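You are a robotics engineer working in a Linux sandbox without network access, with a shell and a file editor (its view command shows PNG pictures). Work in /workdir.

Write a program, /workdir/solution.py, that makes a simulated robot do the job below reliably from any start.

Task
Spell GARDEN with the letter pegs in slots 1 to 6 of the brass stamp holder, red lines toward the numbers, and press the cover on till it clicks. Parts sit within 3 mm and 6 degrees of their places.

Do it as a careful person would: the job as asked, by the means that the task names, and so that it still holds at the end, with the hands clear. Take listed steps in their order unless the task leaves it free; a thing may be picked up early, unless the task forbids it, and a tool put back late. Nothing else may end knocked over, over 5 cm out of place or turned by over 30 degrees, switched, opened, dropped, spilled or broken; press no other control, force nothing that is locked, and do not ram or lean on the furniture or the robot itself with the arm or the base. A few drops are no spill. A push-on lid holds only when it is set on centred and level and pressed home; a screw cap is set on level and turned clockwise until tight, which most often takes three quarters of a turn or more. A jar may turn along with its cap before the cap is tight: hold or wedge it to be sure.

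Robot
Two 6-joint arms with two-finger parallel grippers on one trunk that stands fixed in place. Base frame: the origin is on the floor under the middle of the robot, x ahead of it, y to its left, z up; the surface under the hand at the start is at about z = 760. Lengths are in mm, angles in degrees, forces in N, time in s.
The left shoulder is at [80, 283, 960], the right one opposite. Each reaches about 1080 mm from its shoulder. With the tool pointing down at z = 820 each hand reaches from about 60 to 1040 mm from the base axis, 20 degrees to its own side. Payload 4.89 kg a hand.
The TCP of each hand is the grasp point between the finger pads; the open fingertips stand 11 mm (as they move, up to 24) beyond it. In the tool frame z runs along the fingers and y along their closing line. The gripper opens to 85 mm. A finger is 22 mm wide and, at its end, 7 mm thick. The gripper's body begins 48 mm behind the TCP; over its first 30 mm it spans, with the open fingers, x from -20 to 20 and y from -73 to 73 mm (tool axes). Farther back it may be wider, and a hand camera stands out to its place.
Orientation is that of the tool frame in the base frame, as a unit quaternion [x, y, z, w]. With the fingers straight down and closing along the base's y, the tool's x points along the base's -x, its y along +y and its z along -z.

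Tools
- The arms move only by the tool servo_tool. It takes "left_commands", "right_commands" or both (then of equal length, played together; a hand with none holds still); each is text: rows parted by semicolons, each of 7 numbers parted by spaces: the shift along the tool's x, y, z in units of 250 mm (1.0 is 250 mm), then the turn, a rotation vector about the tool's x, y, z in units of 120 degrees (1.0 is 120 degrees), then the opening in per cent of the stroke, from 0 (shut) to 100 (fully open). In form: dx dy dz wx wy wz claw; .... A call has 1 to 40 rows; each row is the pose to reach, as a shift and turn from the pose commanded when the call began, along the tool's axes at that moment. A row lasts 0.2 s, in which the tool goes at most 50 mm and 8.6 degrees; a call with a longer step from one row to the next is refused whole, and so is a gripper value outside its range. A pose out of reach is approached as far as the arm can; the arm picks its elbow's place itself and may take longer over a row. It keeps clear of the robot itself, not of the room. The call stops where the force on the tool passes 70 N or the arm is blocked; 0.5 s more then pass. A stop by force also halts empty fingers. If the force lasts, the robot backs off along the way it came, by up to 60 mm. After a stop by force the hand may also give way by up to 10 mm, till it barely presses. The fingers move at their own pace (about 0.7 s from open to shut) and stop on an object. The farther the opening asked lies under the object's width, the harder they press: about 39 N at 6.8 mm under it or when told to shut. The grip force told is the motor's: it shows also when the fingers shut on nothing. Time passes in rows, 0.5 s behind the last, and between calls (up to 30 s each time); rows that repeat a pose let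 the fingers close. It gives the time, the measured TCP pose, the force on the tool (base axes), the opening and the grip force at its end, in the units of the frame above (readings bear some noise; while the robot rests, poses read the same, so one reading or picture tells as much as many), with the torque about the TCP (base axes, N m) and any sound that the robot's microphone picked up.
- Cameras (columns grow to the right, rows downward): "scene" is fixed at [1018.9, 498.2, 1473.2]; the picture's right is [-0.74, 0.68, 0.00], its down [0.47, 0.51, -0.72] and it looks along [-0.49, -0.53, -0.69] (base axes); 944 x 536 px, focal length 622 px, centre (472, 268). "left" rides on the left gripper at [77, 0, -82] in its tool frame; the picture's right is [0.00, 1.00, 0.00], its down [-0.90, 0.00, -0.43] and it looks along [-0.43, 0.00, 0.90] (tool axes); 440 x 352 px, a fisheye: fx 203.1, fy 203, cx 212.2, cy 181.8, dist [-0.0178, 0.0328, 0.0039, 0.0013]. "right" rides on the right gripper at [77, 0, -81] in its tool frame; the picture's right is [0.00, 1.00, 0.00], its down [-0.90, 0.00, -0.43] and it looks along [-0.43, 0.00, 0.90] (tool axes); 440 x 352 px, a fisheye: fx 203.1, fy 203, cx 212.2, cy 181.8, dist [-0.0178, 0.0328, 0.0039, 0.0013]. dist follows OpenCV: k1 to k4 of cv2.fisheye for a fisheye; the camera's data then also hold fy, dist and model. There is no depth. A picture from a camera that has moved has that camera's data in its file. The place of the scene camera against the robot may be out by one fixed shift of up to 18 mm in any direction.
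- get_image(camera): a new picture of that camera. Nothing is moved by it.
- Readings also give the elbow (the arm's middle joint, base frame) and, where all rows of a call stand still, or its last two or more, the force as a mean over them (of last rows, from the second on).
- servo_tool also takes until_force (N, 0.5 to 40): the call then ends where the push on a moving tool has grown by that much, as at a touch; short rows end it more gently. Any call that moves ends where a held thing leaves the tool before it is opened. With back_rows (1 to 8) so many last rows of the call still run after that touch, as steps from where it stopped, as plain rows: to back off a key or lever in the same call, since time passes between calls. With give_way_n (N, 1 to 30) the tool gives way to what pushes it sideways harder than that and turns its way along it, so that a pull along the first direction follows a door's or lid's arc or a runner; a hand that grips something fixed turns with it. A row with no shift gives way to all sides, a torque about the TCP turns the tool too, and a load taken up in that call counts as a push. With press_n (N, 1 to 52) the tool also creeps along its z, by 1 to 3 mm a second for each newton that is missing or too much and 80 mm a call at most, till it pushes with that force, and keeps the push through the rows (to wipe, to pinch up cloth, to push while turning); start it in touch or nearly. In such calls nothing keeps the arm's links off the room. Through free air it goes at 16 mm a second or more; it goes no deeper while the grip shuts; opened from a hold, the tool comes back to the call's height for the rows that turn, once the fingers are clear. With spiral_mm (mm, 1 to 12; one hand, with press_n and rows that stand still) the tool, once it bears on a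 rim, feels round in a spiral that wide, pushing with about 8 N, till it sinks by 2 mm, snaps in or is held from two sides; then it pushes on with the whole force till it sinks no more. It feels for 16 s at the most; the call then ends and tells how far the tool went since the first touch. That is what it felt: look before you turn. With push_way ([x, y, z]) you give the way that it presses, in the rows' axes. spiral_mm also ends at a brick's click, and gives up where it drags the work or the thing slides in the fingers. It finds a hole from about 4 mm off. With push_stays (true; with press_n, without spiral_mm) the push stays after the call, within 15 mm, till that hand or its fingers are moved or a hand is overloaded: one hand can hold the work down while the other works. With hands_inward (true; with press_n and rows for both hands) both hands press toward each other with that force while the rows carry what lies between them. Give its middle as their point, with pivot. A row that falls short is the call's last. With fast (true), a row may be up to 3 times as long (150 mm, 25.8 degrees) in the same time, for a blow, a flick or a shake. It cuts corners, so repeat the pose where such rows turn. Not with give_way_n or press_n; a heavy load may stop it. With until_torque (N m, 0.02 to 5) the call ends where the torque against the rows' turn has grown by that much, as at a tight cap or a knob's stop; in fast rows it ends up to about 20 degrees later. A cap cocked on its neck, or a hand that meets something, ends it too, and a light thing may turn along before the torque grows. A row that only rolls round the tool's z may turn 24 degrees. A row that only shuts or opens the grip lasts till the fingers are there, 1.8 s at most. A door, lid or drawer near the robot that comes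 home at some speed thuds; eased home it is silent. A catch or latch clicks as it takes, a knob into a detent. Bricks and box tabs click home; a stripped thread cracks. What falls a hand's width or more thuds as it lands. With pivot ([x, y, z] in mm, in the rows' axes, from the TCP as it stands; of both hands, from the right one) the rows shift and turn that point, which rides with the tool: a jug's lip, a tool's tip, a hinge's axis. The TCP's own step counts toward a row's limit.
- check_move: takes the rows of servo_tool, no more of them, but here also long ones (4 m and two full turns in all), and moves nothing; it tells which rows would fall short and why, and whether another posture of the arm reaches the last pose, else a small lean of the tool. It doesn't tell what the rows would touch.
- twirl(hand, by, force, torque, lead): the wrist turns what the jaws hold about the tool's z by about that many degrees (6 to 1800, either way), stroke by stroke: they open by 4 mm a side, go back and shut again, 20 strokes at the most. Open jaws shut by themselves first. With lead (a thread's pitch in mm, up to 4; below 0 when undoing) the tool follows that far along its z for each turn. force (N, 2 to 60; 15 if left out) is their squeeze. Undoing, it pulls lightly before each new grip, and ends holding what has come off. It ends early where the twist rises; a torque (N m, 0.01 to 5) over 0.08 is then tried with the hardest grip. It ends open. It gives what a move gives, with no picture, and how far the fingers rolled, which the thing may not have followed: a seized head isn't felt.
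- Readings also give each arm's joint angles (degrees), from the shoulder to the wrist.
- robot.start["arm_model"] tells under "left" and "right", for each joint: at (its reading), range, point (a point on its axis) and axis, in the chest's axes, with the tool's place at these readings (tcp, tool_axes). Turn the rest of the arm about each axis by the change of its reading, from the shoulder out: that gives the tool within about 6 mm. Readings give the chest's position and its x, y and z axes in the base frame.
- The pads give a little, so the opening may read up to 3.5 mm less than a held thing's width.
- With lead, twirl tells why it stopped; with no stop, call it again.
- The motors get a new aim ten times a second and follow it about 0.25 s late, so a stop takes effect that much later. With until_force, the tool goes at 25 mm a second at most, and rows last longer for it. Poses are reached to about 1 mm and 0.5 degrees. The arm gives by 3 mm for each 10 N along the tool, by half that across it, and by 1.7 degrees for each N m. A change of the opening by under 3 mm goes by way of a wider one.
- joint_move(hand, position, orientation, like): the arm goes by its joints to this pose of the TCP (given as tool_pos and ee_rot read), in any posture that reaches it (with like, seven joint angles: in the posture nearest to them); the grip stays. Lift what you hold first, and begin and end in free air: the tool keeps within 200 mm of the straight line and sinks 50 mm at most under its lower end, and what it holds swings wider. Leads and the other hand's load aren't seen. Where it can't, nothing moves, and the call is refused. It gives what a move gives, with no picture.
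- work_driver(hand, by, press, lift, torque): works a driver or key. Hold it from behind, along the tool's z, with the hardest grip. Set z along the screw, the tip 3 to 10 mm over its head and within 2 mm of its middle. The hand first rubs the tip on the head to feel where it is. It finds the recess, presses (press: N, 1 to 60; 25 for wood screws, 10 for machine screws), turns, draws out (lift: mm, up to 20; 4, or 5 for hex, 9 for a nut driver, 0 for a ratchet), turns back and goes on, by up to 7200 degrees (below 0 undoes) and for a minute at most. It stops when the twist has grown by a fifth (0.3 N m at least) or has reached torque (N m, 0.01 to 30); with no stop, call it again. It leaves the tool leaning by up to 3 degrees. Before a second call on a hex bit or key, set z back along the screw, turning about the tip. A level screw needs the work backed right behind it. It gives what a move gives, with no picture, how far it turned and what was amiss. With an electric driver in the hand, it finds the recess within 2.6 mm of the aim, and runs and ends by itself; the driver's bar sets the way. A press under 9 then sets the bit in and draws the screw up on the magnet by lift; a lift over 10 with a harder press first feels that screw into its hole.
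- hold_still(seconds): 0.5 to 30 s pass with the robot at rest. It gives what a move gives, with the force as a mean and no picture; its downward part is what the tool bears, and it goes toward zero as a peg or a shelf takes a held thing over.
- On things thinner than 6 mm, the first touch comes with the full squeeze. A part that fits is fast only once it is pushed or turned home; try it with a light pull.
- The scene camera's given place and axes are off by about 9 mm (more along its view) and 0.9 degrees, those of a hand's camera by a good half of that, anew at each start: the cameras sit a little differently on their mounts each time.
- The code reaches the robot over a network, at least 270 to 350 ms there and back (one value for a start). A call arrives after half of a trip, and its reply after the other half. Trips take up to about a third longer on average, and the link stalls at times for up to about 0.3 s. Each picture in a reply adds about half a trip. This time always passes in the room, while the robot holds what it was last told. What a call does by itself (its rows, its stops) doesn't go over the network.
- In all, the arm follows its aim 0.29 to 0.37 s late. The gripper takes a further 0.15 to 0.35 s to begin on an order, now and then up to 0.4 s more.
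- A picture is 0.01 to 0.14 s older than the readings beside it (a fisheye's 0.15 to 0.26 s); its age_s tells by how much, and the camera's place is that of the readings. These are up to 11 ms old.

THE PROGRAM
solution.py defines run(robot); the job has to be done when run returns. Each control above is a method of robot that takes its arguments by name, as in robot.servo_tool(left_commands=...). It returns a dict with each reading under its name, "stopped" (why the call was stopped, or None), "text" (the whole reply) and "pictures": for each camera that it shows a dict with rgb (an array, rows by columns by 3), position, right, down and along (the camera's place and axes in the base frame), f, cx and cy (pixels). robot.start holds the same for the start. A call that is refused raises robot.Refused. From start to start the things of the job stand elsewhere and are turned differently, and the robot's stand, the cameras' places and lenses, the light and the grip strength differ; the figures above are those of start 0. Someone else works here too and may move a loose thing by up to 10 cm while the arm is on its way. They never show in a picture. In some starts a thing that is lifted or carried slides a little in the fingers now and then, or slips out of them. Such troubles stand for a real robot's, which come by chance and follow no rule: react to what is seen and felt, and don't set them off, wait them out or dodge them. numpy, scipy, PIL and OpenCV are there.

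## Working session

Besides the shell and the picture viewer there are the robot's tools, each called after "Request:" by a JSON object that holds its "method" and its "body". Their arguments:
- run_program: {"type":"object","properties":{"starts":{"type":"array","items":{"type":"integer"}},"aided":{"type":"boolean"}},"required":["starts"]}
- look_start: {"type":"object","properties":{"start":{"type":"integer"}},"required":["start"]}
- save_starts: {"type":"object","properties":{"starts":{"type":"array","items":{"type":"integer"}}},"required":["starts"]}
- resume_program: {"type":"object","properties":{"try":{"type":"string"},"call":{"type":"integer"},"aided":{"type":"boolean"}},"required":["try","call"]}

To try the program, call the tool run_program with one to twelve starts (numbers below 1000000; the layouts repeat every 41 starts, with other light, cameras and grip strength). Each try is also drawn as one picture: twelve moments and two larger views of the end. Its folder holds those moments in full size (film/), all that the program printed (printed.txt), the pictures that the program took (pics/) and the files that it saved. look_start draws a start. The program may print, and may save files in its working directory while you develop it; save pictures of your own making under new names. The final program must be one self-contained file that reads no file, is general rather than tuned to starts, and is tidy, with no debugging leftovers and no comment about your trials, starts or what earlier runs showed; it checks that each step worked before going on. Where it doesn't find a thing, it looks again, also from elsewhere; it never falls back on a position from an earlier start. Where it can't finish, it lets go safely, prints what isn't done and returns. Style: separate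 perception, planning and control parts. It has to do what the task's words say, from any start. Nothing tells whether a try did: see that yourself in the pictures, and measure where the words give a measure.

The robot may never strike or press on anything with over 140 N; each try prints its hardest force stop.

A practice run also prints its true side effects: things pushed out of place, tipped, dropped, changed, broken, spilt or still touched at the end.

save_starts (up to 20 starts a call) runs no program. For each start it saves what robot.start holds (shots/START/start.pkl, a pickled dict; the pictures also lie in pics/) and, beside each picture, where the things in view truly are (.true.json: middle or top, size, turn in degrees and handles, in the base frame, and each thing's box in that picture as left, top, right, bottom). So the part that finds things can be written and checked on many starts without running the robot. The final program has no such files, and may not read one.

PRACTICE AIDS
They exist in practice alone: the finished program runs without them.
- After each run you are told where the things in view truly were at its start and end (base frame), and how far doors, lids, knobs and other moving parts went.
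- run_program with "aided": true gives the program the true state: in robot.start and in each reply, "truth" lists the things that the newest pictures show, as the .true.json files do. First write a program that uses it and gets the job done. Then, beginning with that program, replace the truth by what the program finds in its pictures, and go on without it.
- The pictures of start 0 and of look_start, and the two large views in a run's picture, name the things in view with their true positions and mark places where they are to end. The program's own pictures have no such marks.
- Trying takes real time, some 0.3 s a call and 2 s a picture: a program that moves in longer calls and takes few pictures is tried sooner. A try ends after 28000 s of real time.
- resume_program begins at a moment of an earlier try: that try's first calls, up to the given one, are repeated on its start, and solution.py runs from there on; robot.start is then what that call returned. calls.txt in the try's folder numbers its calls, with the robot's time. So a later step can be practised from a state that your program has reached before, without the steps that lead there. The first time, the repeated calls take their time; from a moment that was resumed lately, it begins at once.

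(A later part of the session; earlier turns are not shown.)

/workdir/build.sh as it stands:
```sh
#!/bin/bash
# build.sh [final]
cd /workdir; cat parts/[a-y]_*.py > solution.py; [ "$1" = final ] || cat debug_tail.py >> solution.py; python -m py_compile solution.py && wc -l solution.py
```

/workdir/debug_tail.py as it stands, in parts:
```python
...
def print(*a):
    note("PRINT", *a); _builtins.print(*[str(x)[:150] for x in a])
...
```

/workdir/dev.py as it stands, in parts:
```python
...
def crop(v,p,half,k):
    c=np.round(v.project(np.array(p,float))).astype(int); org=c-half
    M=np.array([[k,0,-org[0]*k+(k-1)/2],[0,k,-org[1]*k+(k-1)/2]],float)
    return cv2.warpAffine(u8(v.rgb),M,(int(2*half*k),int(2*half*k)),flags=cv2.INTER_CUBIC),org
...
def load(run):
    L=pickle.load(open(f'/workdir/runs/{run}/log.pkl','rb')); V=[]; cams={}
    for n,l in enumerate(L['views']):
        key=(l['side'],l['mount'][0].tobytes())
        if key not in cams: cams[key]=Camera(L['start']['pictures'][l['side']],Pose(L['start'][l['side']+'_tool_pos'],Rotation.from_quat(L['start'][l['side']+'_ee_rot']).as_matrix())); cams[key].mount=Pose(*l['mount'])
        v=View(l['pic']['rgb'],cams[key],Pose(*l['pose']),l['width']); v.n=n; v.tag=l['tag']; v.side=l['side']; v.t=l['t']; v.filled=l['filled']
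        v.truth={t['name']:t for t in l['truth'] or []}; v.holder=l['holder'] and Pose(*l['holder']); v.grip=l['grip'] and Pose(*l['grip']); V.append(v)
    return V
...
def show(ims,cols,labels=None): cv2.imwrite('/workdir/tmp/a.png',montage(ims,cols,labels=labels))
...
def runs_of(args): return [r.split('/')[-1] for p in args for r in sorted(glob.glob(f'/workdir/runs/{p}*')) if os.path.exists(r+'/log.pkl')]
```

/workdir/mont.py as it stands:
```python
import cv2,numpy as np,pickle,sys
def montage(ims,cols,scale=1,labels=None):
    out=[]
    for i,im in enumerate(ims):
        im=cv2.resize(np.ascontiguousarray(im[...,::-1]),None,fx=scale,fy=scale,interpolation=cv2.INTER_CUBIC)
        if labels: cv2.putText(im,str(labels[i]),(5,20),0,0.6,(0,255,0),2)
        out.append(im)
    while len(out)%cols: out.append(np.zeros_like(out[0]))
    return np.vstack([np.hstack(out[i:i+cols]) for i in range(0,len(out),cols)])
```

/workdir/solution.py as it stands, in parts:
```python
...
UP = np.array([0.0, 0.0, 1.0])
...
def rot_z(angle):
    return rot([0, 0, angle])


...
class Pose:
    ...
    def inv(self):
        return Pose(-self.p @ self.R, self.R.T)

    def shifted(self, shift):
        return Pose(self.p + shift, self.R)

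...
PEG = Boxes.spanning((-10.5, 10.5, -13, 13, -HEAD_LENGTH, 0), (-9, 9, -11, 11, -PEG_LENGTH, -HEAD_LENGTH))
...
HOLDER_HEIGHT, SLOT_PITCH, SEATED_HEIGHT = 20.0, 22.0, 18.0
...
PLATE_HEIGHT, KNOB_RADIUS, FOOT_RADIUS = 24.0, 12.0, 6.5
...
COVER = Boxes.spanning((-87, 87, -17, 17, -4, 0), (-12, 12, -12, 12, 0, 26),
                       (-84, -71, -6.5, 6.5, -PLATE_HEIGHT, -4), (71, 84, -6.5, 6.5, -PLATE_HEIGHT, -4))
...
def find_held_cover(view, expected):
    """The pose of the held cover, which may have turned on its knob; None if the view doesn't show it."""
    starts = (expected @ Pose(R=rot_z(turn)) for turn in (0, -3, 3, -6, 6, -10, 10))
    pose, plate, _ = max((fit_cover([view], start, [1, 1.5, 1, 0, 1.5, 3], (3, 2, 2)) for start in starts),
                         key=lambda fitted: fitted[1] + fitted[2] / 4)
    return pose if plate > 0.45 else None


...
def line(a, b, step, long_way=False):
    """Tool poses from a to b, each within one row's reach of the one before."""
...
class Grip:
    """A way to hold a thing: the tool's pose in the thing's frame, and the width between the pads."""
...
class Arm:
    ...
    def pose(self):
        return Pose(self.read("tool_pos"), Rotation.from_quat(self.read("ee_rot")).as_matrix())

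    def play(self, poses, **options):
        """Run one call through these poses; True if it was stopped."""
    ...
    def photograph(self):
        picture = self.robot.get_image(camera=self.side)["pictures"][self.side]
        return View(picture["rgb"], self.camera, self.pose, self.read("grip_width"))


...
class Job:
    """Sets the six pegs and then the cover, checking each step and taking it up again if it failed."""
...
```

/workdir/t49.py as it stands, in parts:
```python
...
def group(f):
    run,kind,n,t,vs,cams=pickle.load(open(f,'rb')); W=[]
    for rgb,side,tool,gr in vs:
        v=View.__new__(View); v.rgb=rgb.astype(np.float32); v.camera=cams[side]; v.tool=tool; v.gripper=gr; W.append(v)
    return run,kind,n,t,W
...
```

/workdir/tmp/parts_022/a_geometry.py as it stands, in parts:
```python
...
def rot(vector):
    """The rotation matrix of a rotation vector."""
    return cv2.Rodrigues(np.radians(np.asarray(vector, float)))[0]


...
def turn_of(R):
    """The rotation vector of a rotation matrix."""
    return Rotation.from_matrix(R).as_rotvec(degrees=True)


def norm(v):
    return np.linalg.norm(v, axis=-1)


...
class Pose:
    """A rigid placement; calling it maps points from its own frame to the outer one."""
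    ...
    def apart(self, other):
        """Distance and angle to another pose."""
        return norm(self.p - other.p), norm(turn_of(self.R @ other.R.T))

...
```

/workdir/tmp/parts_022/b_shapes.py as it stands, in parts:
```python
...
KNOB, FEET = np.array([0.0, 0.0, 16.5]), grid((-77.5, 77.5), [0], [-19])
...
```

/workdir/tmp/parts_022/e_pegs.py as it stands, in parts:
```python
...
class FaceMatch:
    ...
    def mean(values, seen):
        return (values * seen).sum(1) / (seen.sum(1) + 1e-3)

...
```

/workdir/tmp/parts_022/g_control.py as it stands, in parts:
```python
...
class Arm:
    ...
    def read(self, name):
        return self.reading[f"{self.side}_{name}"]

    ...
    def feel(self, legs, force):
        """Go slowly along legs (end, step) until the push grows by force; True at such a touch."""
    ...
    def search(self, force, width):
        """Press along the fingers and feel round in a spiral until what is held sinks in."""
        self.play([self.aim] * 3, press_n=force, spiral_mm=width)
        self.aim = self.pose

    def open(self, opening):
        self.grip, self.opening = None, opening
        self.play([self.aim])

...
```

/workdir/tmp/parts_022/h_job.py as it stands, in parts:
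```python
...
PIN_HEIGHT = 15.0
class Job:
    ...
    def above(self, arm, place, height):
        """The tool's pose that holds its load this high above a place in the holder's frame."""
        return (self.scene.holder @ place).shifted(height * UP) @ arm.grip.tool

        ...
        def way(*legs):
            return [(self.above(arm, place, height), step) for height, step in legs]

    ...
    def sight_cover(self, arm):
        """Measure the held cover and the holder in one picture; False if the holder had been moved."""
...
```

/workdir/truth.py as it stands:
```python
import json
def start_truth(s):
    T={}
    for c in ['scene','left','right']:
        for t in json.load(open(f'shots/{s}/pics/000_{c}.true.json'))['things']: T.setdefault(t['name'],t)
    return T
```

View /workdir/runs/023_start69/film.png

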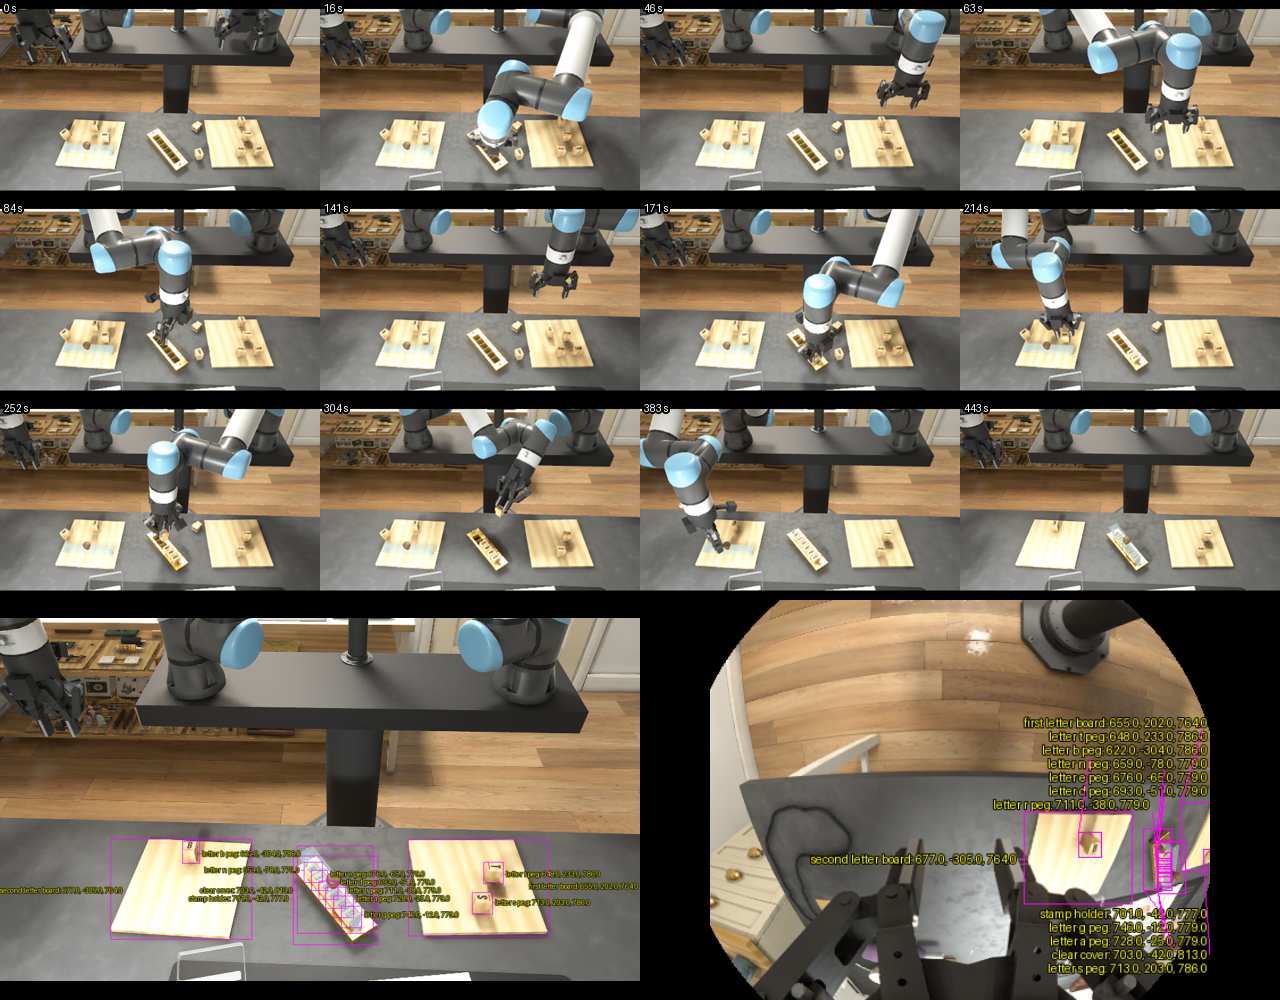

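```bash
cd /workdir; cat > t53.py <<'E'
import glob,re,sys
for d in sorted(glob.glob('runs/01[3-9]*')+glob.glob('runs/02*')):
    try: L=open(d+'/notes.txt').read().split('\n')
    except: continue
    idx=[i for i,l in enumerate(L) if '> press_on' in l]
    if not idx: continue
    out=[]
    for l in L[idx[-1]:]:
        m=re.search(r"\. \w+ \d+ (\{.*?\}) \[(.*?)\] err \[(.*?)\] F \[(.*?)\] M \[(.*?)\] w (\S+) (\S+)",l)
        if m and m.group(1)!='{}':
            o=eval(m.group(1)); e=[float(x) for x in m.group(3).split()]
            out.append('%s z%s e(%.1f %.1f)%s'%('sp' if 'spiral_mm' in o else o.get('until_force'),m.group(2).split()[2],e[0],e[1],' SNAP' if 'snap' in l else '')); g=m.group(7)
    print(d[5:],'g',g,' | '.join(out))
E
python t53.py
```

```text
013_start0 g 38.5 4 z854.8 e(-0.9 0.8) | 8 z834.8 e(0.5 -0.0) SNAP | 12 z834.7 e(0.5 -0.0)
013_start13 g 24.8 4 z853.6 e(-0.6 1.9) | 8 z834.8 e(0.9 0.5) SNAP | 12 z834.8 e(0.9 0.5)
013_start22 g 33.5 4 z854.4 e(0.3 -0.6) | 8 z834.3 e(-0.6 0.2) SNAP | 12 z834.3 e(-0.6 0.2)
013_start36 g 27.0 4 z850.4 e(1.1 -0.3) | 8 z833.9 e(-0.3 0.2) SNAP | 12 z833.9 e(-0.2 0.2)
014_start11 g 35.0 4 z853.7 e(-0.6 -1.1) | 8 z834. e(0.7 0.0) SNAP | 12 z834. e(0.7 0.0) | 4 z799.6 e(-0.5 1.4) | 3 z804.8 e(0.2 1.1) | 4 z799.4 e(0.1 0.3) | 3 z810.3 e(0.1 0.3) | 4 z818.8 e(0.5 0.1) | 3 z818.8 e(-0.3 -0.1)
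014_start9 g 41.8 4 z856.3 e(-0.2 0.2) | 8 z835.7 e(-0.7 0.8) SNAP | 12 z835.6 e(-0.7 0.8)
015_start26 g 33.3 4 z854.8 e(0.5 -1.3) | 8 z835.2 e(-0.1 -0.1) SNAP | 12 z835. e(-0.0 0.7)
015_start29 g 33.3 
016_start29 g 33.3 
016_start34 g 28.7 4 z852.9 e(0.9 -0.1) | 8 z833. e(0.6 0.9) SNAP | 12 z833. e(0.6 0.9)
017_start43 g 32.5 4 z853. e(-0.5 0.6) | 8 z833.8 e(0.1 0.2) SNAP | 12 z833.8 e(0.2 0.2)
017_start45 g 27.6 4 z854.3 e(0.7 1.5) | 8 z848.9 e(2.2 0.5) | sp z833.3 e(1.0 3.1) SNAP | 12 z833.2 e(0.9 3.0)
017_start47 g 27.3 4 z855. e(-0.7 -0.5) | 8 z835.2 e(-0.7 0.6) SNAP | 12 z835.2 e(-0.7 0.6)
017_start49 g 24.9 4 z853.2 e(1.1 1.7) | 8 z834.8 e(-0.1 -0.2) SNAP | 12 z834.8 e(-0.1 -0.1)
017_start51 g 39.4 4 z854.3 e(-0.1 0.1) | 8 z835.3 e(-0.6 -0.1) SNAP | 12 z835.2 e(-0.5 0.1)
017_start53 g 34.0 4 z854.1 e(0.7 -0.4) | 8 z834.9 e(-0.8 0.2) SNAP | 12 z834.8 e(-0.8 0.2)
017_start55 g 35.5 4 z855.5 e(-0.2 -1.5) | 8 z836.3 e(-0.1 0.1) SNAP | 12 z836.1 e(-0.4 0.5)
019_start42 g 37.6 4 z853.8 e(0.4 0.1) | 8 z849.5 e(0.8 -0.0) | sp z834.1 e(-0.7 1.7) SNAP | 12 z834.1 e(-0.6 1.7)
019_start44 g 23.2 4 z854.2 e(0.7 -0.6) | 8 z834.7 e(0.5 -0.2) SNAP | 12 z834.7 e(0.5 -0.2)
019_start46 g 23.2 
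019_start48 g 34.9 4 z855.3 e(0.3 -1.1) | 8 z835.3 e(0.2 0.1) SNAP | 12 z835.2 e(0.2 0.1)
019_start56 g 33.2 4 z853.5 e(-1.4 1.1) | 8 z850.5 e(-0.1 -0.3) | sp z835.3 e(-0.6 4.4) SNAP | 12 z835.3 e(-0.6 4.3)
019_start57 g 32.2 4 z854.4 e(-0.0 0.8) | 8 z848.7 e(-0.3 -0.6) | sp z834.8 e(-0.9 0.4) SNAP | 12 z834.8 e(-0.9 0.4)
019_start58 g 30.8 4 z855.2 e(0.2 -1.6) | 8 z834.6 e(0.4 -0.9) SNAP | 12 z834.6 e(0.4 -0.8)
019_start59 g 27.0 4 z852.6 e(-0.4 -0.7) | 8 z834. e(-0.1 0.6) SNAP | 12 z834. e(-0.1 0.6)
019_start60 g 28.5 4 z851. e(-0.9 2.3) | 8 z833.2 e(0.1 0.8) SNAP | 12 z833.1 e(-0.1 0.8)
019_start61 g 32.7 4 z854.2 e(0.5 -0.3) | 8 z833.7 e(-0.1 -0.2) SNAP | 12 z833.7 e(-0.1 -0.2)
019_start62 g 39.1 4 z855.6 e(-0.0 1.1) | 8 z834.8 e(-0.2 0.8) SNAP | 12 z834.8 e(-0.2 0.8)
019_start64 g 36.9 4 z856.5 e(0.3 -0.5) | 8 z833.7 e(0.2 -0.7) SNAP | 12 z833.7 e(0.2 -0.7)
020_start29 g 25.0 4 z853.6 e(-0.5 -0.3) | 8 z833.9 e(-0.7 0.4) SNAP | 12 z833.9 e(-0.7 0.3)
020_start46 g 0.0 4 z804.3 e(1.5 2.7)
021_start29 g 0.0 
021_start46 g 22.6 4 z853.6 e(-0.8 1.3) | 8 z835. e(-0.3 0.4) SNAP | 12 z835. e(-0.3 0.4)
022_start29 g 24.3 4 z854.8 e(0.6 -0.2) | 8 z835. e(-0.3 0.2) SNAP | 12 z835. e(-0.3 0.2)
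022_start46 g 22.4 4 z853.4 e(-0.0 0.1) | 8 z834.1 e(-0.7 0.1) SNAP | 12 z834. e(-0.6 0.2)
023_start65 g 43.1 4 z851.6 e(-0.6 2.9) | 8 z850.4 e(-0.6 1.9) | sp z835.4 e(0.7 0.6) SNAP | 12 z835.4 e(0.5 0.5)
023_start67 g 38.2 4 z853.7 e(-0.3 -1.6) | 8 z833.9 e(1.2 -0.5) SNAP | 12 z833.9 e(1.3 -0.5)
023_start68 g 23.0 4 z854.3 e(0.5 -0.0) | 8 z835. e(0.5 0.1) SNAP | 12 z835. e(0.5 0.1)
023_start69 g 31.4 4 z855.4 e(-1.2 0.4) | 8 z843.9 e(1.7 1.5) | 12 z843.6 e(1.3 1.6) | 25 z837.5 e(1.4 1.5) | 40 z837. e(1.6 1.5) | 5 z837.2 e(1.6 1.5)
023_start70 g 40.6 4 z855.4 e(-1.6 -2.8) | 8 z850.1 e(-0.8 -1.6) | sp z835. e(-0.3 0.0) SNAP | 12 z835. e(-0.2 0.0)
023_start71 g 38.0 4 z853.4 e(-1.0 0.8) | 8 z834.9 e(-0.5 -0.2) SNAP | 12 z834.7 e(-0.5 -0.3)
023_start72 g 42.5 4 z854.8 e(0.7 -1.2) | 8 z849.3 e(0.7 0.6) | sp z834.3 e(-0.5 -1.4) SNAP | 12 z834.5 e(-0.5 -1.1)
023_start73 g 38.8 4 z852.1 e(0.0 0.3) | 8 z834. e(0.8 -0.3) SNAP | 12 z834. e(0.9 -0.2)
023_start74 g 19.8 4 z854.2 e(-0.1 0.8) | 8 z849.8 e(-0.4 1.1) | sp z844.3 e(-2.8 3.0) | 12 z844.1 e(-2.5 3.5) | 25 z839. e(-2.3 3.4) | 40 z837.8 e(-1.5 3.5) | 5 z837.7 e(-1.9 3.5)
023_start75 g 32.3 4 z854. e(-0.0 -0.1) | 8 z833.5 e(-0.3 -0.2) SNAP | 12 z833.5 e(-0.3 -0.2)
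023_start76 g 35.2 4 z853.2 e(-1.2 -0.4) | 8 z834.1 e(-0.1 0.1) SNAP | 12 z833.9 e(0.0 -0.5)
```

```bash
cd /workdir; cat > t54.py <<'E'
from dev import *
rows=[]
for run in runs_of(['019','023']):
    L=pickle.load(open(f'runs/{run}/log.pkl','rb')); last={s:L['start'] for s in('left','right')}
    P=lambda r,s: Pose(r[s+'_tool_pos'],Rotation.from_quat(r[s+'_ee_rot']).as_matrix())
    for name,k,r in L['calls']:
        if name!='servo_tool': continue
        s='left' if 'left_commands' in k else 'right'; a=last[s]; last[s]=r
        R=np.array([[float(x) for x in row.split()] for row in k[s+'_commands'].split(';')])
        if r['stopped'] or a.get('stopped') or 'press_n' in k or max(norm(np.array(x[s+'_contact_force'])) for x in (a,r))>2.2: continue
        pa,pb=P(a,s),P(r,s); cmd=pa@Pose(R[-1,:3]*250,rot(R[-1,3:6]*120))
        path=np.sum(norm(np.diff(np.r_[np.zeros((1,3)),R[:,:3]*250],axis=0)))
        rows.append((path,len(R),'until_force' in k,norm(R[-1,3:6])*120,*(pb.p-cmd.p),*turn_of(pb.R@cmd.R.T)))
rows=np.array(rows); pickle.dump(rows,open('tmp/armerr.pkl','wb'))
for uf in (0,1):
  for lo,hi in ((0,.01),(.01,1),(1,3),(3,8),(8,15),(15,25),(25,40),(40,80),(80,200),(200,999)):
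    m=rows[(rows[:,0]>=lo)&(rows[:,0]<hi)&(rows[:,2]==uf)&(rows[:,3]<8)]
    if len(m)>3: print('uf',uf,lo,hi,len(m),'rms',np.sqrt((m[:,4:]**2).mean(0)))
E
python t54.py
```

```text
uf 0 0 0.01 312 rms [0.16 0.14 0.19 0.12 0.12 0.14]
uf 0 0.01 1 4 rms [0.56 0.45 0.23 0.18 0.11 0.  ]
uf 0 1 3 5 rms [0.46 1.01 0.35 0.2  0.15 0.02]
uf 0 8 15 19 rms [0.56 0.6  0.7  0.05 0.11 0.11]
uf 0 15 25 16 rms [0.77 0.6  0.9  0.09 0.1  0.1 ]
uf 0 25 40 210 rms [0.78 0.8  1.93 0.07 0.09 0.04]
uf 0 40 80 45 rms [0.92 0.98 0.94 0.04 0.06 0.06]
uf 0 80 200 351 rms [1.67 1.66 1.62 0.11 0.13 0.16]
uf 0 200 999 219 rms [1.77 1.72 1.66 0.12 0.11 0.14]
uf 1 15 25 45 rms [0.92 0.85 0.91 0.11 0.12 0.2 ]
uf 1 25 40 307 rms [1.02 1.   1.05 0.13 0.14 0.18]
uf 1 40 80 45 rms [0.9  1.04 0.83 0.2  0.2  0.17]
```

```bash
cd /workdir; wc -l lab.py explib.py; head -40 lab.py; tail -12 runs/023_start69/calls.txt | cut -c1-200; tail -14 runs/023_start74/calls.txt | cut -c1-200; ls runs; grep -n "Replay" *.py | head
```

```text
  37 lab.py
  37 explib.py
  74 total
"""offline helpers"""
import sys,pickle; sys.path.insert(0,'src')
from kin import *
from truth import start_truth
from mont import montage
from scipy.optimize import least_squares
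np.set_printoptions(precision=2,suppress=True,linewidth=160)
def pic_pose(pic):
    u,_,vt=np.linalg.svd(np.array([pic['right'],pic['down'],pic['along']]).T); return Pose(pic['position'],u@vt)
class XCam:
    def __init__(s,pic,tool):
        s.mount=tool.inv()@pic_pose(pic); s.f=np.array([pic['f'],pic['fy']]); s.c=np.array([pic['cx'],pic['cy']]); s.k=pic['dist']
    def pixels(s,q):
        r=np.hypot(q[...,0],q[...,1])+1e-9; t=np.arctan2(r,q[...,2]); t2=t*t
        d=t*(1+t2*(s.k[0]+t2*(s.k[1]+t2*(s.k[2]+t2*s.k[3]))))
        return q[...,:2]*(d/r)[...,None]*s.f+s.c
class XView:
    def __init__(s,l,cam):
        s.cam=cam; s.tool=Pose(*l['pose']); s.rgb=l['pic']['rgb'].astype(np.float32); s.tag=l['tag']; s.side=l['side']; s.grey=s.rgb.mean(2)
    @property
    def eye(s): return s.tool@s.cam.mount
    def project(s,P,mount=None):
        e=s.tool@(mount or s.cam.mount); return s.cam.pixels((P-e.p)@e.R)
    def flat(s,pose,w,h,res,img=None):
        u=(np.arange(int(w*res))+.5)/res-w/2; v=-((np.arange(int(h*res))+.5)/res-h/2)
        P=pose.p+u[None,:,None]*pose.R[:,0]+v[:,None,None]*pose.R[:,1]
        m=s.project(P).astype(np.float32)
        return cv2.remap(s.rgb if img is None else img,m[...,0],m[...,1],cv2.INTER_CUBIC)
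def sample(img,uv):
    sh=uv.shape[:-1]; uv=uv.reshape(sh[0],-1,2).astype(np.float32)
    return cv2.remap(img,uv[...,0],uv[...,1],cv2.INTER_LINEAR).reshape(sh+img.shape[2:])
def load(run):
    L=pickle.load(open(f'runs/{run}/log.pkl','rb')); cams={}
    for l in L:
        if l['side'] not in cams and l['side']!='scene': cams[l['side']]=XCam(l['pic'],Pose(*l['pose']))
    return [XView(l,cams[l['side']]) for l in L if l['side']!='scene'],cams
def u8(a): return np.clip(a,0,255).astype(np.uint8)
173 416.7 s servo_tool
174 417.0 s get_image
175 420.2 s servo_tool
176 420.6 s get_image
177 423.9 s servo_tool
178 426.1 s servo_tool
179 429.9 s servo_tool
180 433.6 s servo_tool
181 435.6 s servo_tool
182 437.2 s servo_tool
183 438.7 s servo_tool
184 443.0 s servo_tool
226 559.2 s servo_tool
227 563.1 s servo_tool
228 563.4 s get_image
229 566.7 s servo_tool
230 567.0 s get_image
231 569.7 s servo_tool
232 573.3 s servo_tool
233 575.4 s servo_tool
234 578.9 s servo_tool
235 582.9 s servo_tool
236 584.7 s servo_tool
237 586.2 s servo_tool
238 587.8 s servo_tool
239 592.7 s servo_tool
004_start10
005_start0
006_start0
006_start13
006_start22
006_start36
007_start1
007_start7
008_start3
009_start3
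010_start1
010_start22
011_start1
011_start22
012_start0
012_start22
013_start0
013_start13
013_start22
013_start36
014_start11
014_start9
015_start26
015_start29
016_start29
016_start34
017_start43
017_start45
017_start46
017_start47
017_start49
017_start51
017_start53
017_start55
019_start42
019_start44
019_start46
019_start48
019_start56
019_start57
019_start58
019_start59
019_start60
019_start61
019_start62
019_start64
020_start29
020_start46
021_start29
021_start46
022_start29
022_start46
023_start65
023_start66
023_start67
023_start68
023_start69
023_start70
023_start71
023_start72
023_start73
023_start74
023_start75
023_start76
debug_tail.py:82:        if type(robot).__name__ != "Replay": _pickle.dump(_LOG, open("log.pkl", "wb"))
solution.py:2019:        if type(robot).__name__ != "Replay": _pickle.dump(_LOG, open("log.pkl", "wb"))
```

```bash
cd /workdir; cat > mkexp.py <<'E'
"""mkexp.py RUN VIEW_N body.py : solution.py that restores the job's state at that logged view and runs body(job, arm)"""
import sys,pickle,base64,os,subprocess
import numpy as np
run,n,body=sys.argv[1],int(sys.argv[2]),sys.argv[3]
L=pickle.load(open(f'runs/{run}/log.pkl','rb')); st=dict(L['start'])
st['pictures']={s:{**{k:v for k,v in p.items() if k!='rgb'},'shape':p['rgb'].shape} for s,p in st['pictures'].items() if s!='scene'}; st.pop('truth',None)
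v=L['views'][n]; mounts={w['side']:w['mount'] for w in L['views'][:n+1]}
def plain(x):
    if isinstance(x,dict): return {k:plain(y) for k,y in x.items()}
    if isinstance(x,(list,tuple)): return [plain(y) for y in x]
    return x.tolist() if isinstance(x,(np.ndarray,np.generic)) else x
S=plain(dict(start=st,mounts=mounts,side=v['side'],holder=v['holder'],grip=v['grip'],width=v['width'],filled=v['filled']))
subprocess.run(['./build.sh'])
open('solution.py','a').write('''
_S=%r
def _exp(robot):
    now=robot.start; st=_S['start']
    for p in st['pictures'].values(): p['rgb']=np.zeros(p['shape'],np.uint8)
    robot.start=st; job=Job(robot); sc=job.scene
    r=robot.hold_still(seconds=0.5)
    for a in job.arms:
        a.reading=r; a.aim=a.pose; a.camera.mount=Pose(*_S['mounts'][a.side])
        if a.side!=_S['side']: job.arms.parked.add(a)
    sc.holder=Pose(*_S['holder']); sc.table=sc.holder.p[2]-HOLDER_HEIGHT; sc.filled=tuple(_S['filled']); arm=job.arms[_S['side']]
    if _S['grip']:
        arm.grip=Grip(COVER if _S['grip'][0][2]>20 and len(sc.filled)==6 else PEG,Pose(*_S['grip']),_S['width']); arm.opening=arm.grip.width-12
    body(job,arm)
def truth(arm,what='clear cover'):
    v=arm.photograph(); T=_STATE['truth']
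    return v,' '.join(str(T[k].get(q)) for k in (what,'stamp holder') if k in T for q in ('centre','yaw','tilt'))
_run=_exp
'''%S+open(body).read())
E
cat > tmp/b1.py <<'E'
def body(job,arm):
    place=Pose(PLATE_HEIGHT*UP,rot_z(180))
    v,t=truth(arm); print('start',arm.pose.p,t)
    for k in range(7):
        arm.play(line(arm.aim,arm.aim.shifted(3*UP),1.5)+[arm.aim.shifted(3*UP)]*2)
        v,t=truth(arm); p=find_held_cover(v,arm.pose@arm.grip.tool.inv())
        print(arm.pose.p,arm.read('contact_force'),arm.read('moment'),t,p and p.R[:,2])
E
python mkexp.py 023_start74 80 tmp/b1.py
```

```text
2019 solution.py
```

Request:
{"method": "resume_program", "body": {"try": "023_start74", "call": 232, "aided": true}}

```text
start 74: the program ran to its end; ended at 591 s after 16 calls; force stops 0; side effects: wd cover is still touched; picture: runs/024_start74/film.png
truly, at the start (base frame, mm): stamp holder middle [652.0, 79.0, 777.0], turned -33.0 degrees; letter g peg middle [554.0, 249.0, 786.0], turned -10.0 degrees; letter a peg middle [530.0, 346.0, 786.0], turned -177.0 degrees; letter r peg middle [625.0, -301.0, 770.0], turned -102.0 degrees; letter d peg middle [646.0, 403.0, 786.0], turned -1.0 degrees; letter e peg middle [750.0, 361.0, 771.0], turned 180.0 degrees; letter n peg middle [624.0, -50.0, 786.0], turned 172.0 degrees; clear cover middle [570.0, -195.0, 789.0], turned 174.0 degrees; letter b peg middle [575.0, -140.0, 786.0], turned 93.0 degrees; letter t peg middle [614.0, 354.0, 786.0], turned -13.0 degrees; second letter board middle [630.0, -140.0, 764.0], turned -90.0 degrees; letter s peg middle [672.0, 312.0, 786.0], turned 168.0 degrees; first letter board middle [615.0, 321.0, 764.0], turned -97.0 degrees; square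 acrylic block middle [802.0, -72.0, 770.0], turned -77.0 degrees; long lettering stamp middle [802.0, -72.0, 764.0], turned 103.0 degrees
truly, at the end (base frame, mm): stamp holder middle [653.0, 79.0, 784.0], turned -33.0 degrees; letter g peg middle [609.0, 111.0, 790.0], turned -33.0 degrees; letter a peg middle [628.0, 99.0, 788.0], turned -33.0 degrees; letter r peg middle [646.0, 87.0, 787.0], turned -33.0 degrees; letter d peg middle [665.0, 75.0, 785.0], turned -33.0 degrees; letter e peg middle [683.0, 63.0, 783.0], turned -33.0 degrees; letter n peg middle [702.0, 51.0, 782.0], turned -33.0 degrees; clear cover middle [654.0, 83.0, 834.0], turned 148.0 degrees; square acrylic block middle [802.0, -72.0, 770.0], turned -77.0 degrees; long lettering stamp middle [802.0, -72.0, 764.0], turned 103.0 degrees; letter s peg middle [672.0, 312.0, 786.0], turned 168.0 degrees; pink ledger card middle [866.0, 133.0, 763.0], turned -82.0 degrees; second letter board middle [630.0, -140.0, 764.0], turned -90.0 degrees; letter b peg middle [575.0, -140.0, 786.0], turned 93.0 degrees; first letter board middle [615.0, 321.0, 764.0], turned -97.0 degrees; letter t peg middle [614.0, 354.0, 786.0], turned -13.0 degrees
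start [652.4  85.9 844.5] [654.0, 84.0, 814.0] 148.0 4 [653.0, 79.0, 777.0] -33.0 0
[652.4  85.8 845.8] [-0.9, -0.5, -3.4] [-0.08, -0.15, -0.03] [654.0, 84.0, 816.0] 148.0 5 [653.0, 79.0, 778.0] -33.0 0 [-0.07  0.04  1.  ]
[652.7  85.8 848.9] [0.7, 0.3, -5.1] [-0.12, -0.24, 0.02] [654.0, 84.0, 818.0] 148.0 5 [653.0, 79.0, 779.0] -33.0 1 [-0.08  0.05  1.  ]
[653.2  85.5 851.8] [0.9, -0.1, -4.7] [-0.13, -0.26, 0.01] [654.0, 84.0, 821.0] 148.0 5 [653.0, 79.0, 780.0] -33.0 2 [-0.07  0.05  1.  ]
[653.3  85.6 854.4] [0.2, 0.6, -4.6] [-0.15, -0.21, 0.02] [655.0, 84.0, 825.0] 148.0 5 [653.0, 79.0, 781.0] -33.0 3 [-0.07  0.05  1.  ]
[653.5  85.2 857.7] [0.1, -0.7, -5.5] [-0.14, -0.22, -0.01] [655.0, 84.0, 828.0] 148.0 5 [653.0, 79.0, 782.0] -33.0 3 [-0.07  0.05  1.  ]
[653.2  85.3 861.4] [1.3, -0.7, -5.0] [-0.23, -0.3, 0.0] [655.0, 84.0, 831.0] 148.0 6 [653.0, 79.0, 783.0] -33.0 4 [-0.08  0.05  1.  ]
[652.8  85.  864. ] [1.8, -0.8, -5.3] [-0.16, -0.3, 0.02] [654.0, 83.0, 834.0] 148.0 6 [653.0, 79.0, 784.0] -33.0 4 [-0.09  0.05  0.99]
```

```bash
cd /workdir; cat > tmp/b2.py <<'E'
def body(job,arm):
    place=Pose(PLATE_HEIGHT*UP,rot_z(180)); sc=job.scene
    job.sight_cover(arm)
    def feet():
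        c=(sc.holder@place).inv()@arm.pose@arm.grip.tool.inv()
        return (c(FEET)-FEET)[:,:2].ravel(),c.p[2]
    offs=[(0,0,0)]*3+[(x,0,0) for x in (-1,1,-2,2,-3,3)]+[(0,y,0) for y in (-1,1,-2,2,-3,3)]+[(0,0,t) for t in (-.6,.6,-1.2,1.2,-2,2)]+[(0,y,s*y*.74) for y in (-1,1) for s in (-1,1)]+[(0,0,0)]*2
    for x,y,t in offs:
        pl=place@Pose([x,y,0],rot_z(t)); way=lambda *legs:[(job.above(arm,pl,h),s) for h,s in legs]
        t0=_STATE['t']
        hit=arm.feel(way((PIN_HEIGHT+2,1.5),(PIN_HEIGHT-4,0.6),(6,1.5)),force=3)
        f,h=feet(); F=arm.read('contact_force'); M=arm.read('moment'); dt=_STATE['t']-t0
        up=arm.feel([(arm.aim.shifted((PIN_HEIGHT+4-h)*UP),1.5)],force=3); h2=feet()[1]
        g=arm.grip.tool; job.sight_cover(arm); T=_STATE['truth']
        print('%4.1f %4.1f %4.1f'%(x,y,t),'HIT' if hit else 'in ','h %.1f'%h,f.round(1),F,'up',up,'%.1f'%h2,'regrip %.1f %.1f'%g.apart(arm.grip.tool),'tilt',T['clear cover']['tilt'],T['stamp holder']['centre'],'%.1fs'%dt)
E
python mkexp.py 023_start74 80 tmp/b2.py
```

```text
2019 solution.py
```

Request:
{"method": "resume_program", "body": {"try": "023_start74", "call": 230, "aided": true}}

```text
start 74: the program ran to its end; ended at 712 s after 83 calls; force stops 0; side effects: wd cover is still touched; picture: runs/025_start74/film.png
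truly, at the start (base frame, mm): stamp holder middle [652.0, 79.0, 777.0], turned -33.0 degrees; letter g peg middle [554.0, 249.0, 786.0], turned -10.0 degrees; letter a peg middle [530.0, 346.0, 786.0], turned -177.0 degrees; letter r peg middle [625.0, -301.0, 770.0], turned -102.0 degrees; letter d peg middle [646.0, 403.0, 786.0], turned -1.0 degrees; letter e peg middle [750.0, 361.0, 771.0], turned 180.0 degrees; letter n peg middle [624.0, -50.0, 786.0], turned 172.0 degrees; clear cover middle [570.0, -195.0, 789.0], turned 174.0 degrees; letter b peg middle [575.0, -140.0, 786.0], turned 93.0 degrees; letter t peg middle [614.0, 354.0, 786.0], turned -13.0 degrees; second letter board middle [630.0, -140.0, 764.0], turned -90.0 degrees; letter s peg middle [672.0, 312.0, 786.0], turned 168.0 degrees; first letter board middle [615.0, 321.0, 764.0], turned -97.0 degrees; square acrylic block middle [802.0, -72.0, 770.0], turned -77.0 degrees; long lettering stamp middle [802.0, -72.0, 764.0], turned 103.0 degrees
truly, at the end (base frame, mm): stamp holder middle [653.0, 79.0, 777.0], turned -33.0 degrees; letter g peg middle [608.0, 112.0, 779.0], turned -33.0 degrees; letter a peg middle [627.0, 100.0, 779.0], turned -33.0 degrees; letter r peg middle [645.0, 88.0, 779.0], turned -33.0 degrees; letter d peg middle [664.0, 76.0, 779.0], turned -33.0 degrees; letter e peg middle [682.0, 64.0, 779.0], turned -33.0 degrees; letter n peg middle [701.0, 52.0, 779.0], turned -33.0 degrees; clear cover middle [655.0, 82.0, 825.0], turned 148.0 degrees; square acrylic block middle [802.0, -72.0, 770.0], turned -77.0 degrees; long lettering stamp middle [802.0, -72.0, 764.0], turned 103.0 degrees; pink ledger card middle [866.0, 133.0, 763.0], turned -82.0 degrees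; letter s peg middle [672.0, 312.0, 786.0], turned 168.0 degrees; second letter board middle [630.0, -140.0, 764.0], turned -90.0 degrees; letter b peg middle [575.0, -140.0, 786.0], turned 93.0 degrees; first letter board middle [615.0, 321.0, 764.0], turned -97.0 degrees; letter t peg middle [614.0, 354.0, 786.0], turned -13.0 degrees
2.7 -0.3 -2.7 -1.1] [-0.3, 0.8, -0.8] up False 18.8 regrip 0.2 0.2 tilt 0 [653.0, 79.0, 777.0] 3.7s
 3.0  0.0  0.0 HIT h 14.5 [ 2.6  0.1  2.6 -0.1] [-0.6, 1.1, 0.4] up False 19.5 regrip 0.1 0.1 tilt 0 [653.0, 79.0, 777.0] 4.4s
 0.0 -1.0  0.0 HIT h 14.6 [-0.3 -1.  -0.3 -0.9] [0.5, 0.0, 0.4] up False 18.5 regrip 0.2 0.1 tilt 0 [653.0, 79.0, 777.0] 3.7s
 0.0  1.0  0.0 HIT h 14.4 [-0.3  0.9 -0.3  1. ] [-0.8, 0.6, -1.1] up False 19.2 regrip 0.3 0.2 tilt 1 [653.0, 79.0, 777.0] 3.6s
 0.0 -2.0  0.0 HIT h 15.0 [-0.2 -2.5 -0.2 -2.6] [0.5, -0.2, 1.3] up False 18.5 regrip 0.3 0.2 tilt 1 [653.0, 79.0, 777.0] 3.5s
 0.0  2.0  0.0 HIT h 14.0 [0.2 1.9 0.2 2.1] [0.2, -0.9, -1.0] up False 18.7 regrip 0.2 0.1 tilt 1 [653.0, 79.0, 777.0] 4.2s
 0.0 -3.0  0.0 HIT h 15.1 [-0.2 -2.5 -0.2 -3. ] [0.1, 1.0, 0.7] up False 18.7 regrip 0.1 0.0 tilt 0 [653.0, 79.0, 777.0] 3.6s
 0.0  3.0  0.0 HIT h 14.1 [0.5 3.1 0.5 2.8] [0.6, 0.4, 1.4] up False 18.5 regrip 0.1 0.2 tilt 1 [653.0, 79.0, 777.0] 4.1s
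 0.0  0.0 -0.6 HIT h 13.6 [-0.2  1.7 -0.2 -0.1] [0.3, -0.1, -0.2] up False 19.8 regrip 0.3 0.3 tilt 1 [653.0, 79.0, 777.0] 3.9s
 0.0  0.0  0.6 HIT h 14.6 [-0.8 -0.7 -0.9  0.7] [0.1, 0.3, 0.4] up False 18.9 regrip 0.4 0.2 tilt 0 [653.0, 79.0, 777.0] 3.1s
 0.0  0.0 -1.2 HIT h 14.1 [-0.5  2.2 -0.6 -1.3] [0.3, 0.0, 0.5] up False 19.5 regrip 0.1 0.1 tilt 0 [653.0, 79.0, 777.0] 3.7s
 0.0  0.0  1.2 HIT h 14.8 [ 0.2 -1.6  0.1  1.6] [0.4, 0.3, 0.9] up False 19.4 regrip 0.3 0.3 tilt 0 [653.0, 79.0, 777.0] 3.5s
 0.0  0.0 -2.0 HIT h 13.8 [-0.1  1.9 -0.2 -3.4] [0.1, 0.6, 0.4] up False 19.5 regrip 0.1 0.2 tilt 0 [653.0, 79.0, 777.0] 3.7s
 0.0  0.0  2.0 HIT h 14.9 [ 0.3 -2.6  0.2  3. ] [-0.9, -0.5, 0.9] up False 18.3 regrip 0.3 0.1 tilt 0 [653.0, 79.0, 777.0] 3.5s
 0.0 -1.0  0.7 HIT h 14.8 [-0.4 -2.8 -0.4 -0. ] [0.4, 0.9, 0.6] up False 17.8 regrip 0.3 0.4 tilt 0 [653.0, 79.0, 777.0] 3.6s
 0.0 -1.0 -0.7 HIT h 14.8 [-0.4 -0.2 -0.5 -2.5] [-0.7, -0.6, 0.7] up False 19.5 regrip 0.9 1.1 tilt 0 [653.0, 79.0, 777.0] 3.6s
 0.0  1.0 -0.7 HIT h 14.8 [0.1 1.9 0.  0.1] [0.6, -0.1, 0.4] up False 19.2 regrip 1.3 0.6 tilt 0 [653.0, 79.0, 777.0] 3.5s
 0.0  1.0  0.7 HIT h 14.6 [-0.6 -0.1 -0.6  1.7] [0.3, 0.1, 0.1] up False 18.4 regrip 0.5 0.3 tilt 0 [653.0, 79.0, 777.0] 3.5s
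 0.0  0.0  0.0 HIT h 14.7 [-0.5 -0.8 -0.5 -0.9] [-0.3, -0.1, 0.7] up False 18.0 regrip 0.0 0.1 tilt 0 [653.0, 79.0, 777.0] 3.7s
 0.0  0.0  0.0 HIT h 13.2 [ 0.1  0.7  0.1 -0.5] [-0.1, -0.1, -0.9] up False 20.3 regrip 0.7 0.5 tilt 1 [653.0, 79.0, 777.0] 3.8s
```

```bash
cd /workdir; cat runs/025_start74/printed.txt | cut -c1-120 | head -12; python - <<'E'
from dev import *
V=load('025_start74'); v=V[3]; H=v.holder
V2=load('023_start74')
ims=[];labs=[]
for w in [V[3],V[10]]:
    for s in (-1,1):
        im,org=crop(w,H([s*77.5,0,15]),28,7); ims.append(im); labs.append('hover')
for w in V2:
    if 'calibrate' in w.tag and w.n in (4,5,6,7):
        for s in (-1,1):
            im,org=crop(w,H([s*77.5,0,8]),28,7); ims.append(im); labs.append(str(w.n))
for w in V2[74:79]:
    t=w.truth.get('clear cover')
    if t and 'cover' in w.tag:
        c=Pose(t['centre'],rot_z(t['yaw']))
        im,org=crop(w,c([77.5,0,-10]),28,7); ims.append(im); labs.append(str(w.n))
show(ims,4,labs)
E
```

```text
 0.0  0.0  0.0 in  h 6.8 [ 0.   0.5  0.  -0.1] [-1.6, -1.0, 0.0] up False 19.1 regrip 1.0 0.6 tilt 0 [653.0, 79.0, 777.0
 0.0  0.0  0.0 HIT h 14.9 [-0.4  0.6 -0.4 -0.1] [-0.4, 0.1, -0.1] up False 18.3 regrip 0.2 0.2 tilt 0 [653.0, 79.0, 777.
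 0.0  0.0  0.0 HIT h 14.4 [-0.4  0.6 -0.4  0.8] [-0.2, -0.8, -0.1] up False 19.3 regrip 0.1 0.1 tilt 1 [653.0, 79.0, 777
-1.0  0.0  0.0 HIT h 14.9 [-1.3  0.2 -1.3  0.8] [-0.2, -0.5, 1.0] up False 19.3 regrip 0.2 0.2 tilt 1 [653.0, 79.0, 777.
 1.0  0.0  0.0 HIT h 15.1 [ 0.9 -0.5  0.9 -0.3] [-1.1, 0.7, -0.4] up False 18.9 regrip 0.1 0.1 tilt 1 [653.0, 79.0, 777.
-2.0  0.0  0.0 HIT h 14.9 [-2.2 -0.6 -2.2 -0.2] [-0.3, -0.2, -0.5] up False 18.4 regrip 0.1 0.0 tilt 0 [653.0, 79.0, 777
 2.0  0.0  0.0 HIT h 14.8 [ 1.8 -0.7  1.8 -0.4] [-0.5, 0.3, 0.9] up False 19.1 regrip 0.3 0.1 tilt 0 [653.0, 79.0, 777.0
-3.0  0.0  0.0 HIT h 15.1 [-2.7 -0.3 -2.7 -1.1] [-0.3, 0.8, -0.8] up False 18.8 regrip 0.2 0.2 tilt 0 [653.0, 79.0, 777.
 3.0  0.0  0.0 HIT h 14.5 [ 2.6  0.1  2.6 -0.1] [-0.6, 1.1, 0.4] up False 19.5 regrip 0.1 0.1 tilt 0 [653.0, 79.0, 777.0
 0.0 -1.0  0.0 HIT h 14.6 [-0.3 -1.  -0.3 -0.9] [0.5, 0.0, 0.4] up False 18.5 regrip 0.2 0.1 tilt 0 [653.0, 79.0, 777.0]
 0.0  1.0  0.0 HIT h 14.4 [-0.3  0.9 -0.3  1. ] [-0.8, 0.6, -1.1] up False 19.2 regrip 0.3 0.2 tilt 1 [653.0, 79.0, 777.
 0.0 -2.0  0.0 HIT h 15.0 [-0.2 -2.5 -0.2 -2.6] [0.5, -0.2, 1.3] up False 18.5 regrip 0.3 0.2 tilt 1 [653.0, 79.0, 777.0
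```

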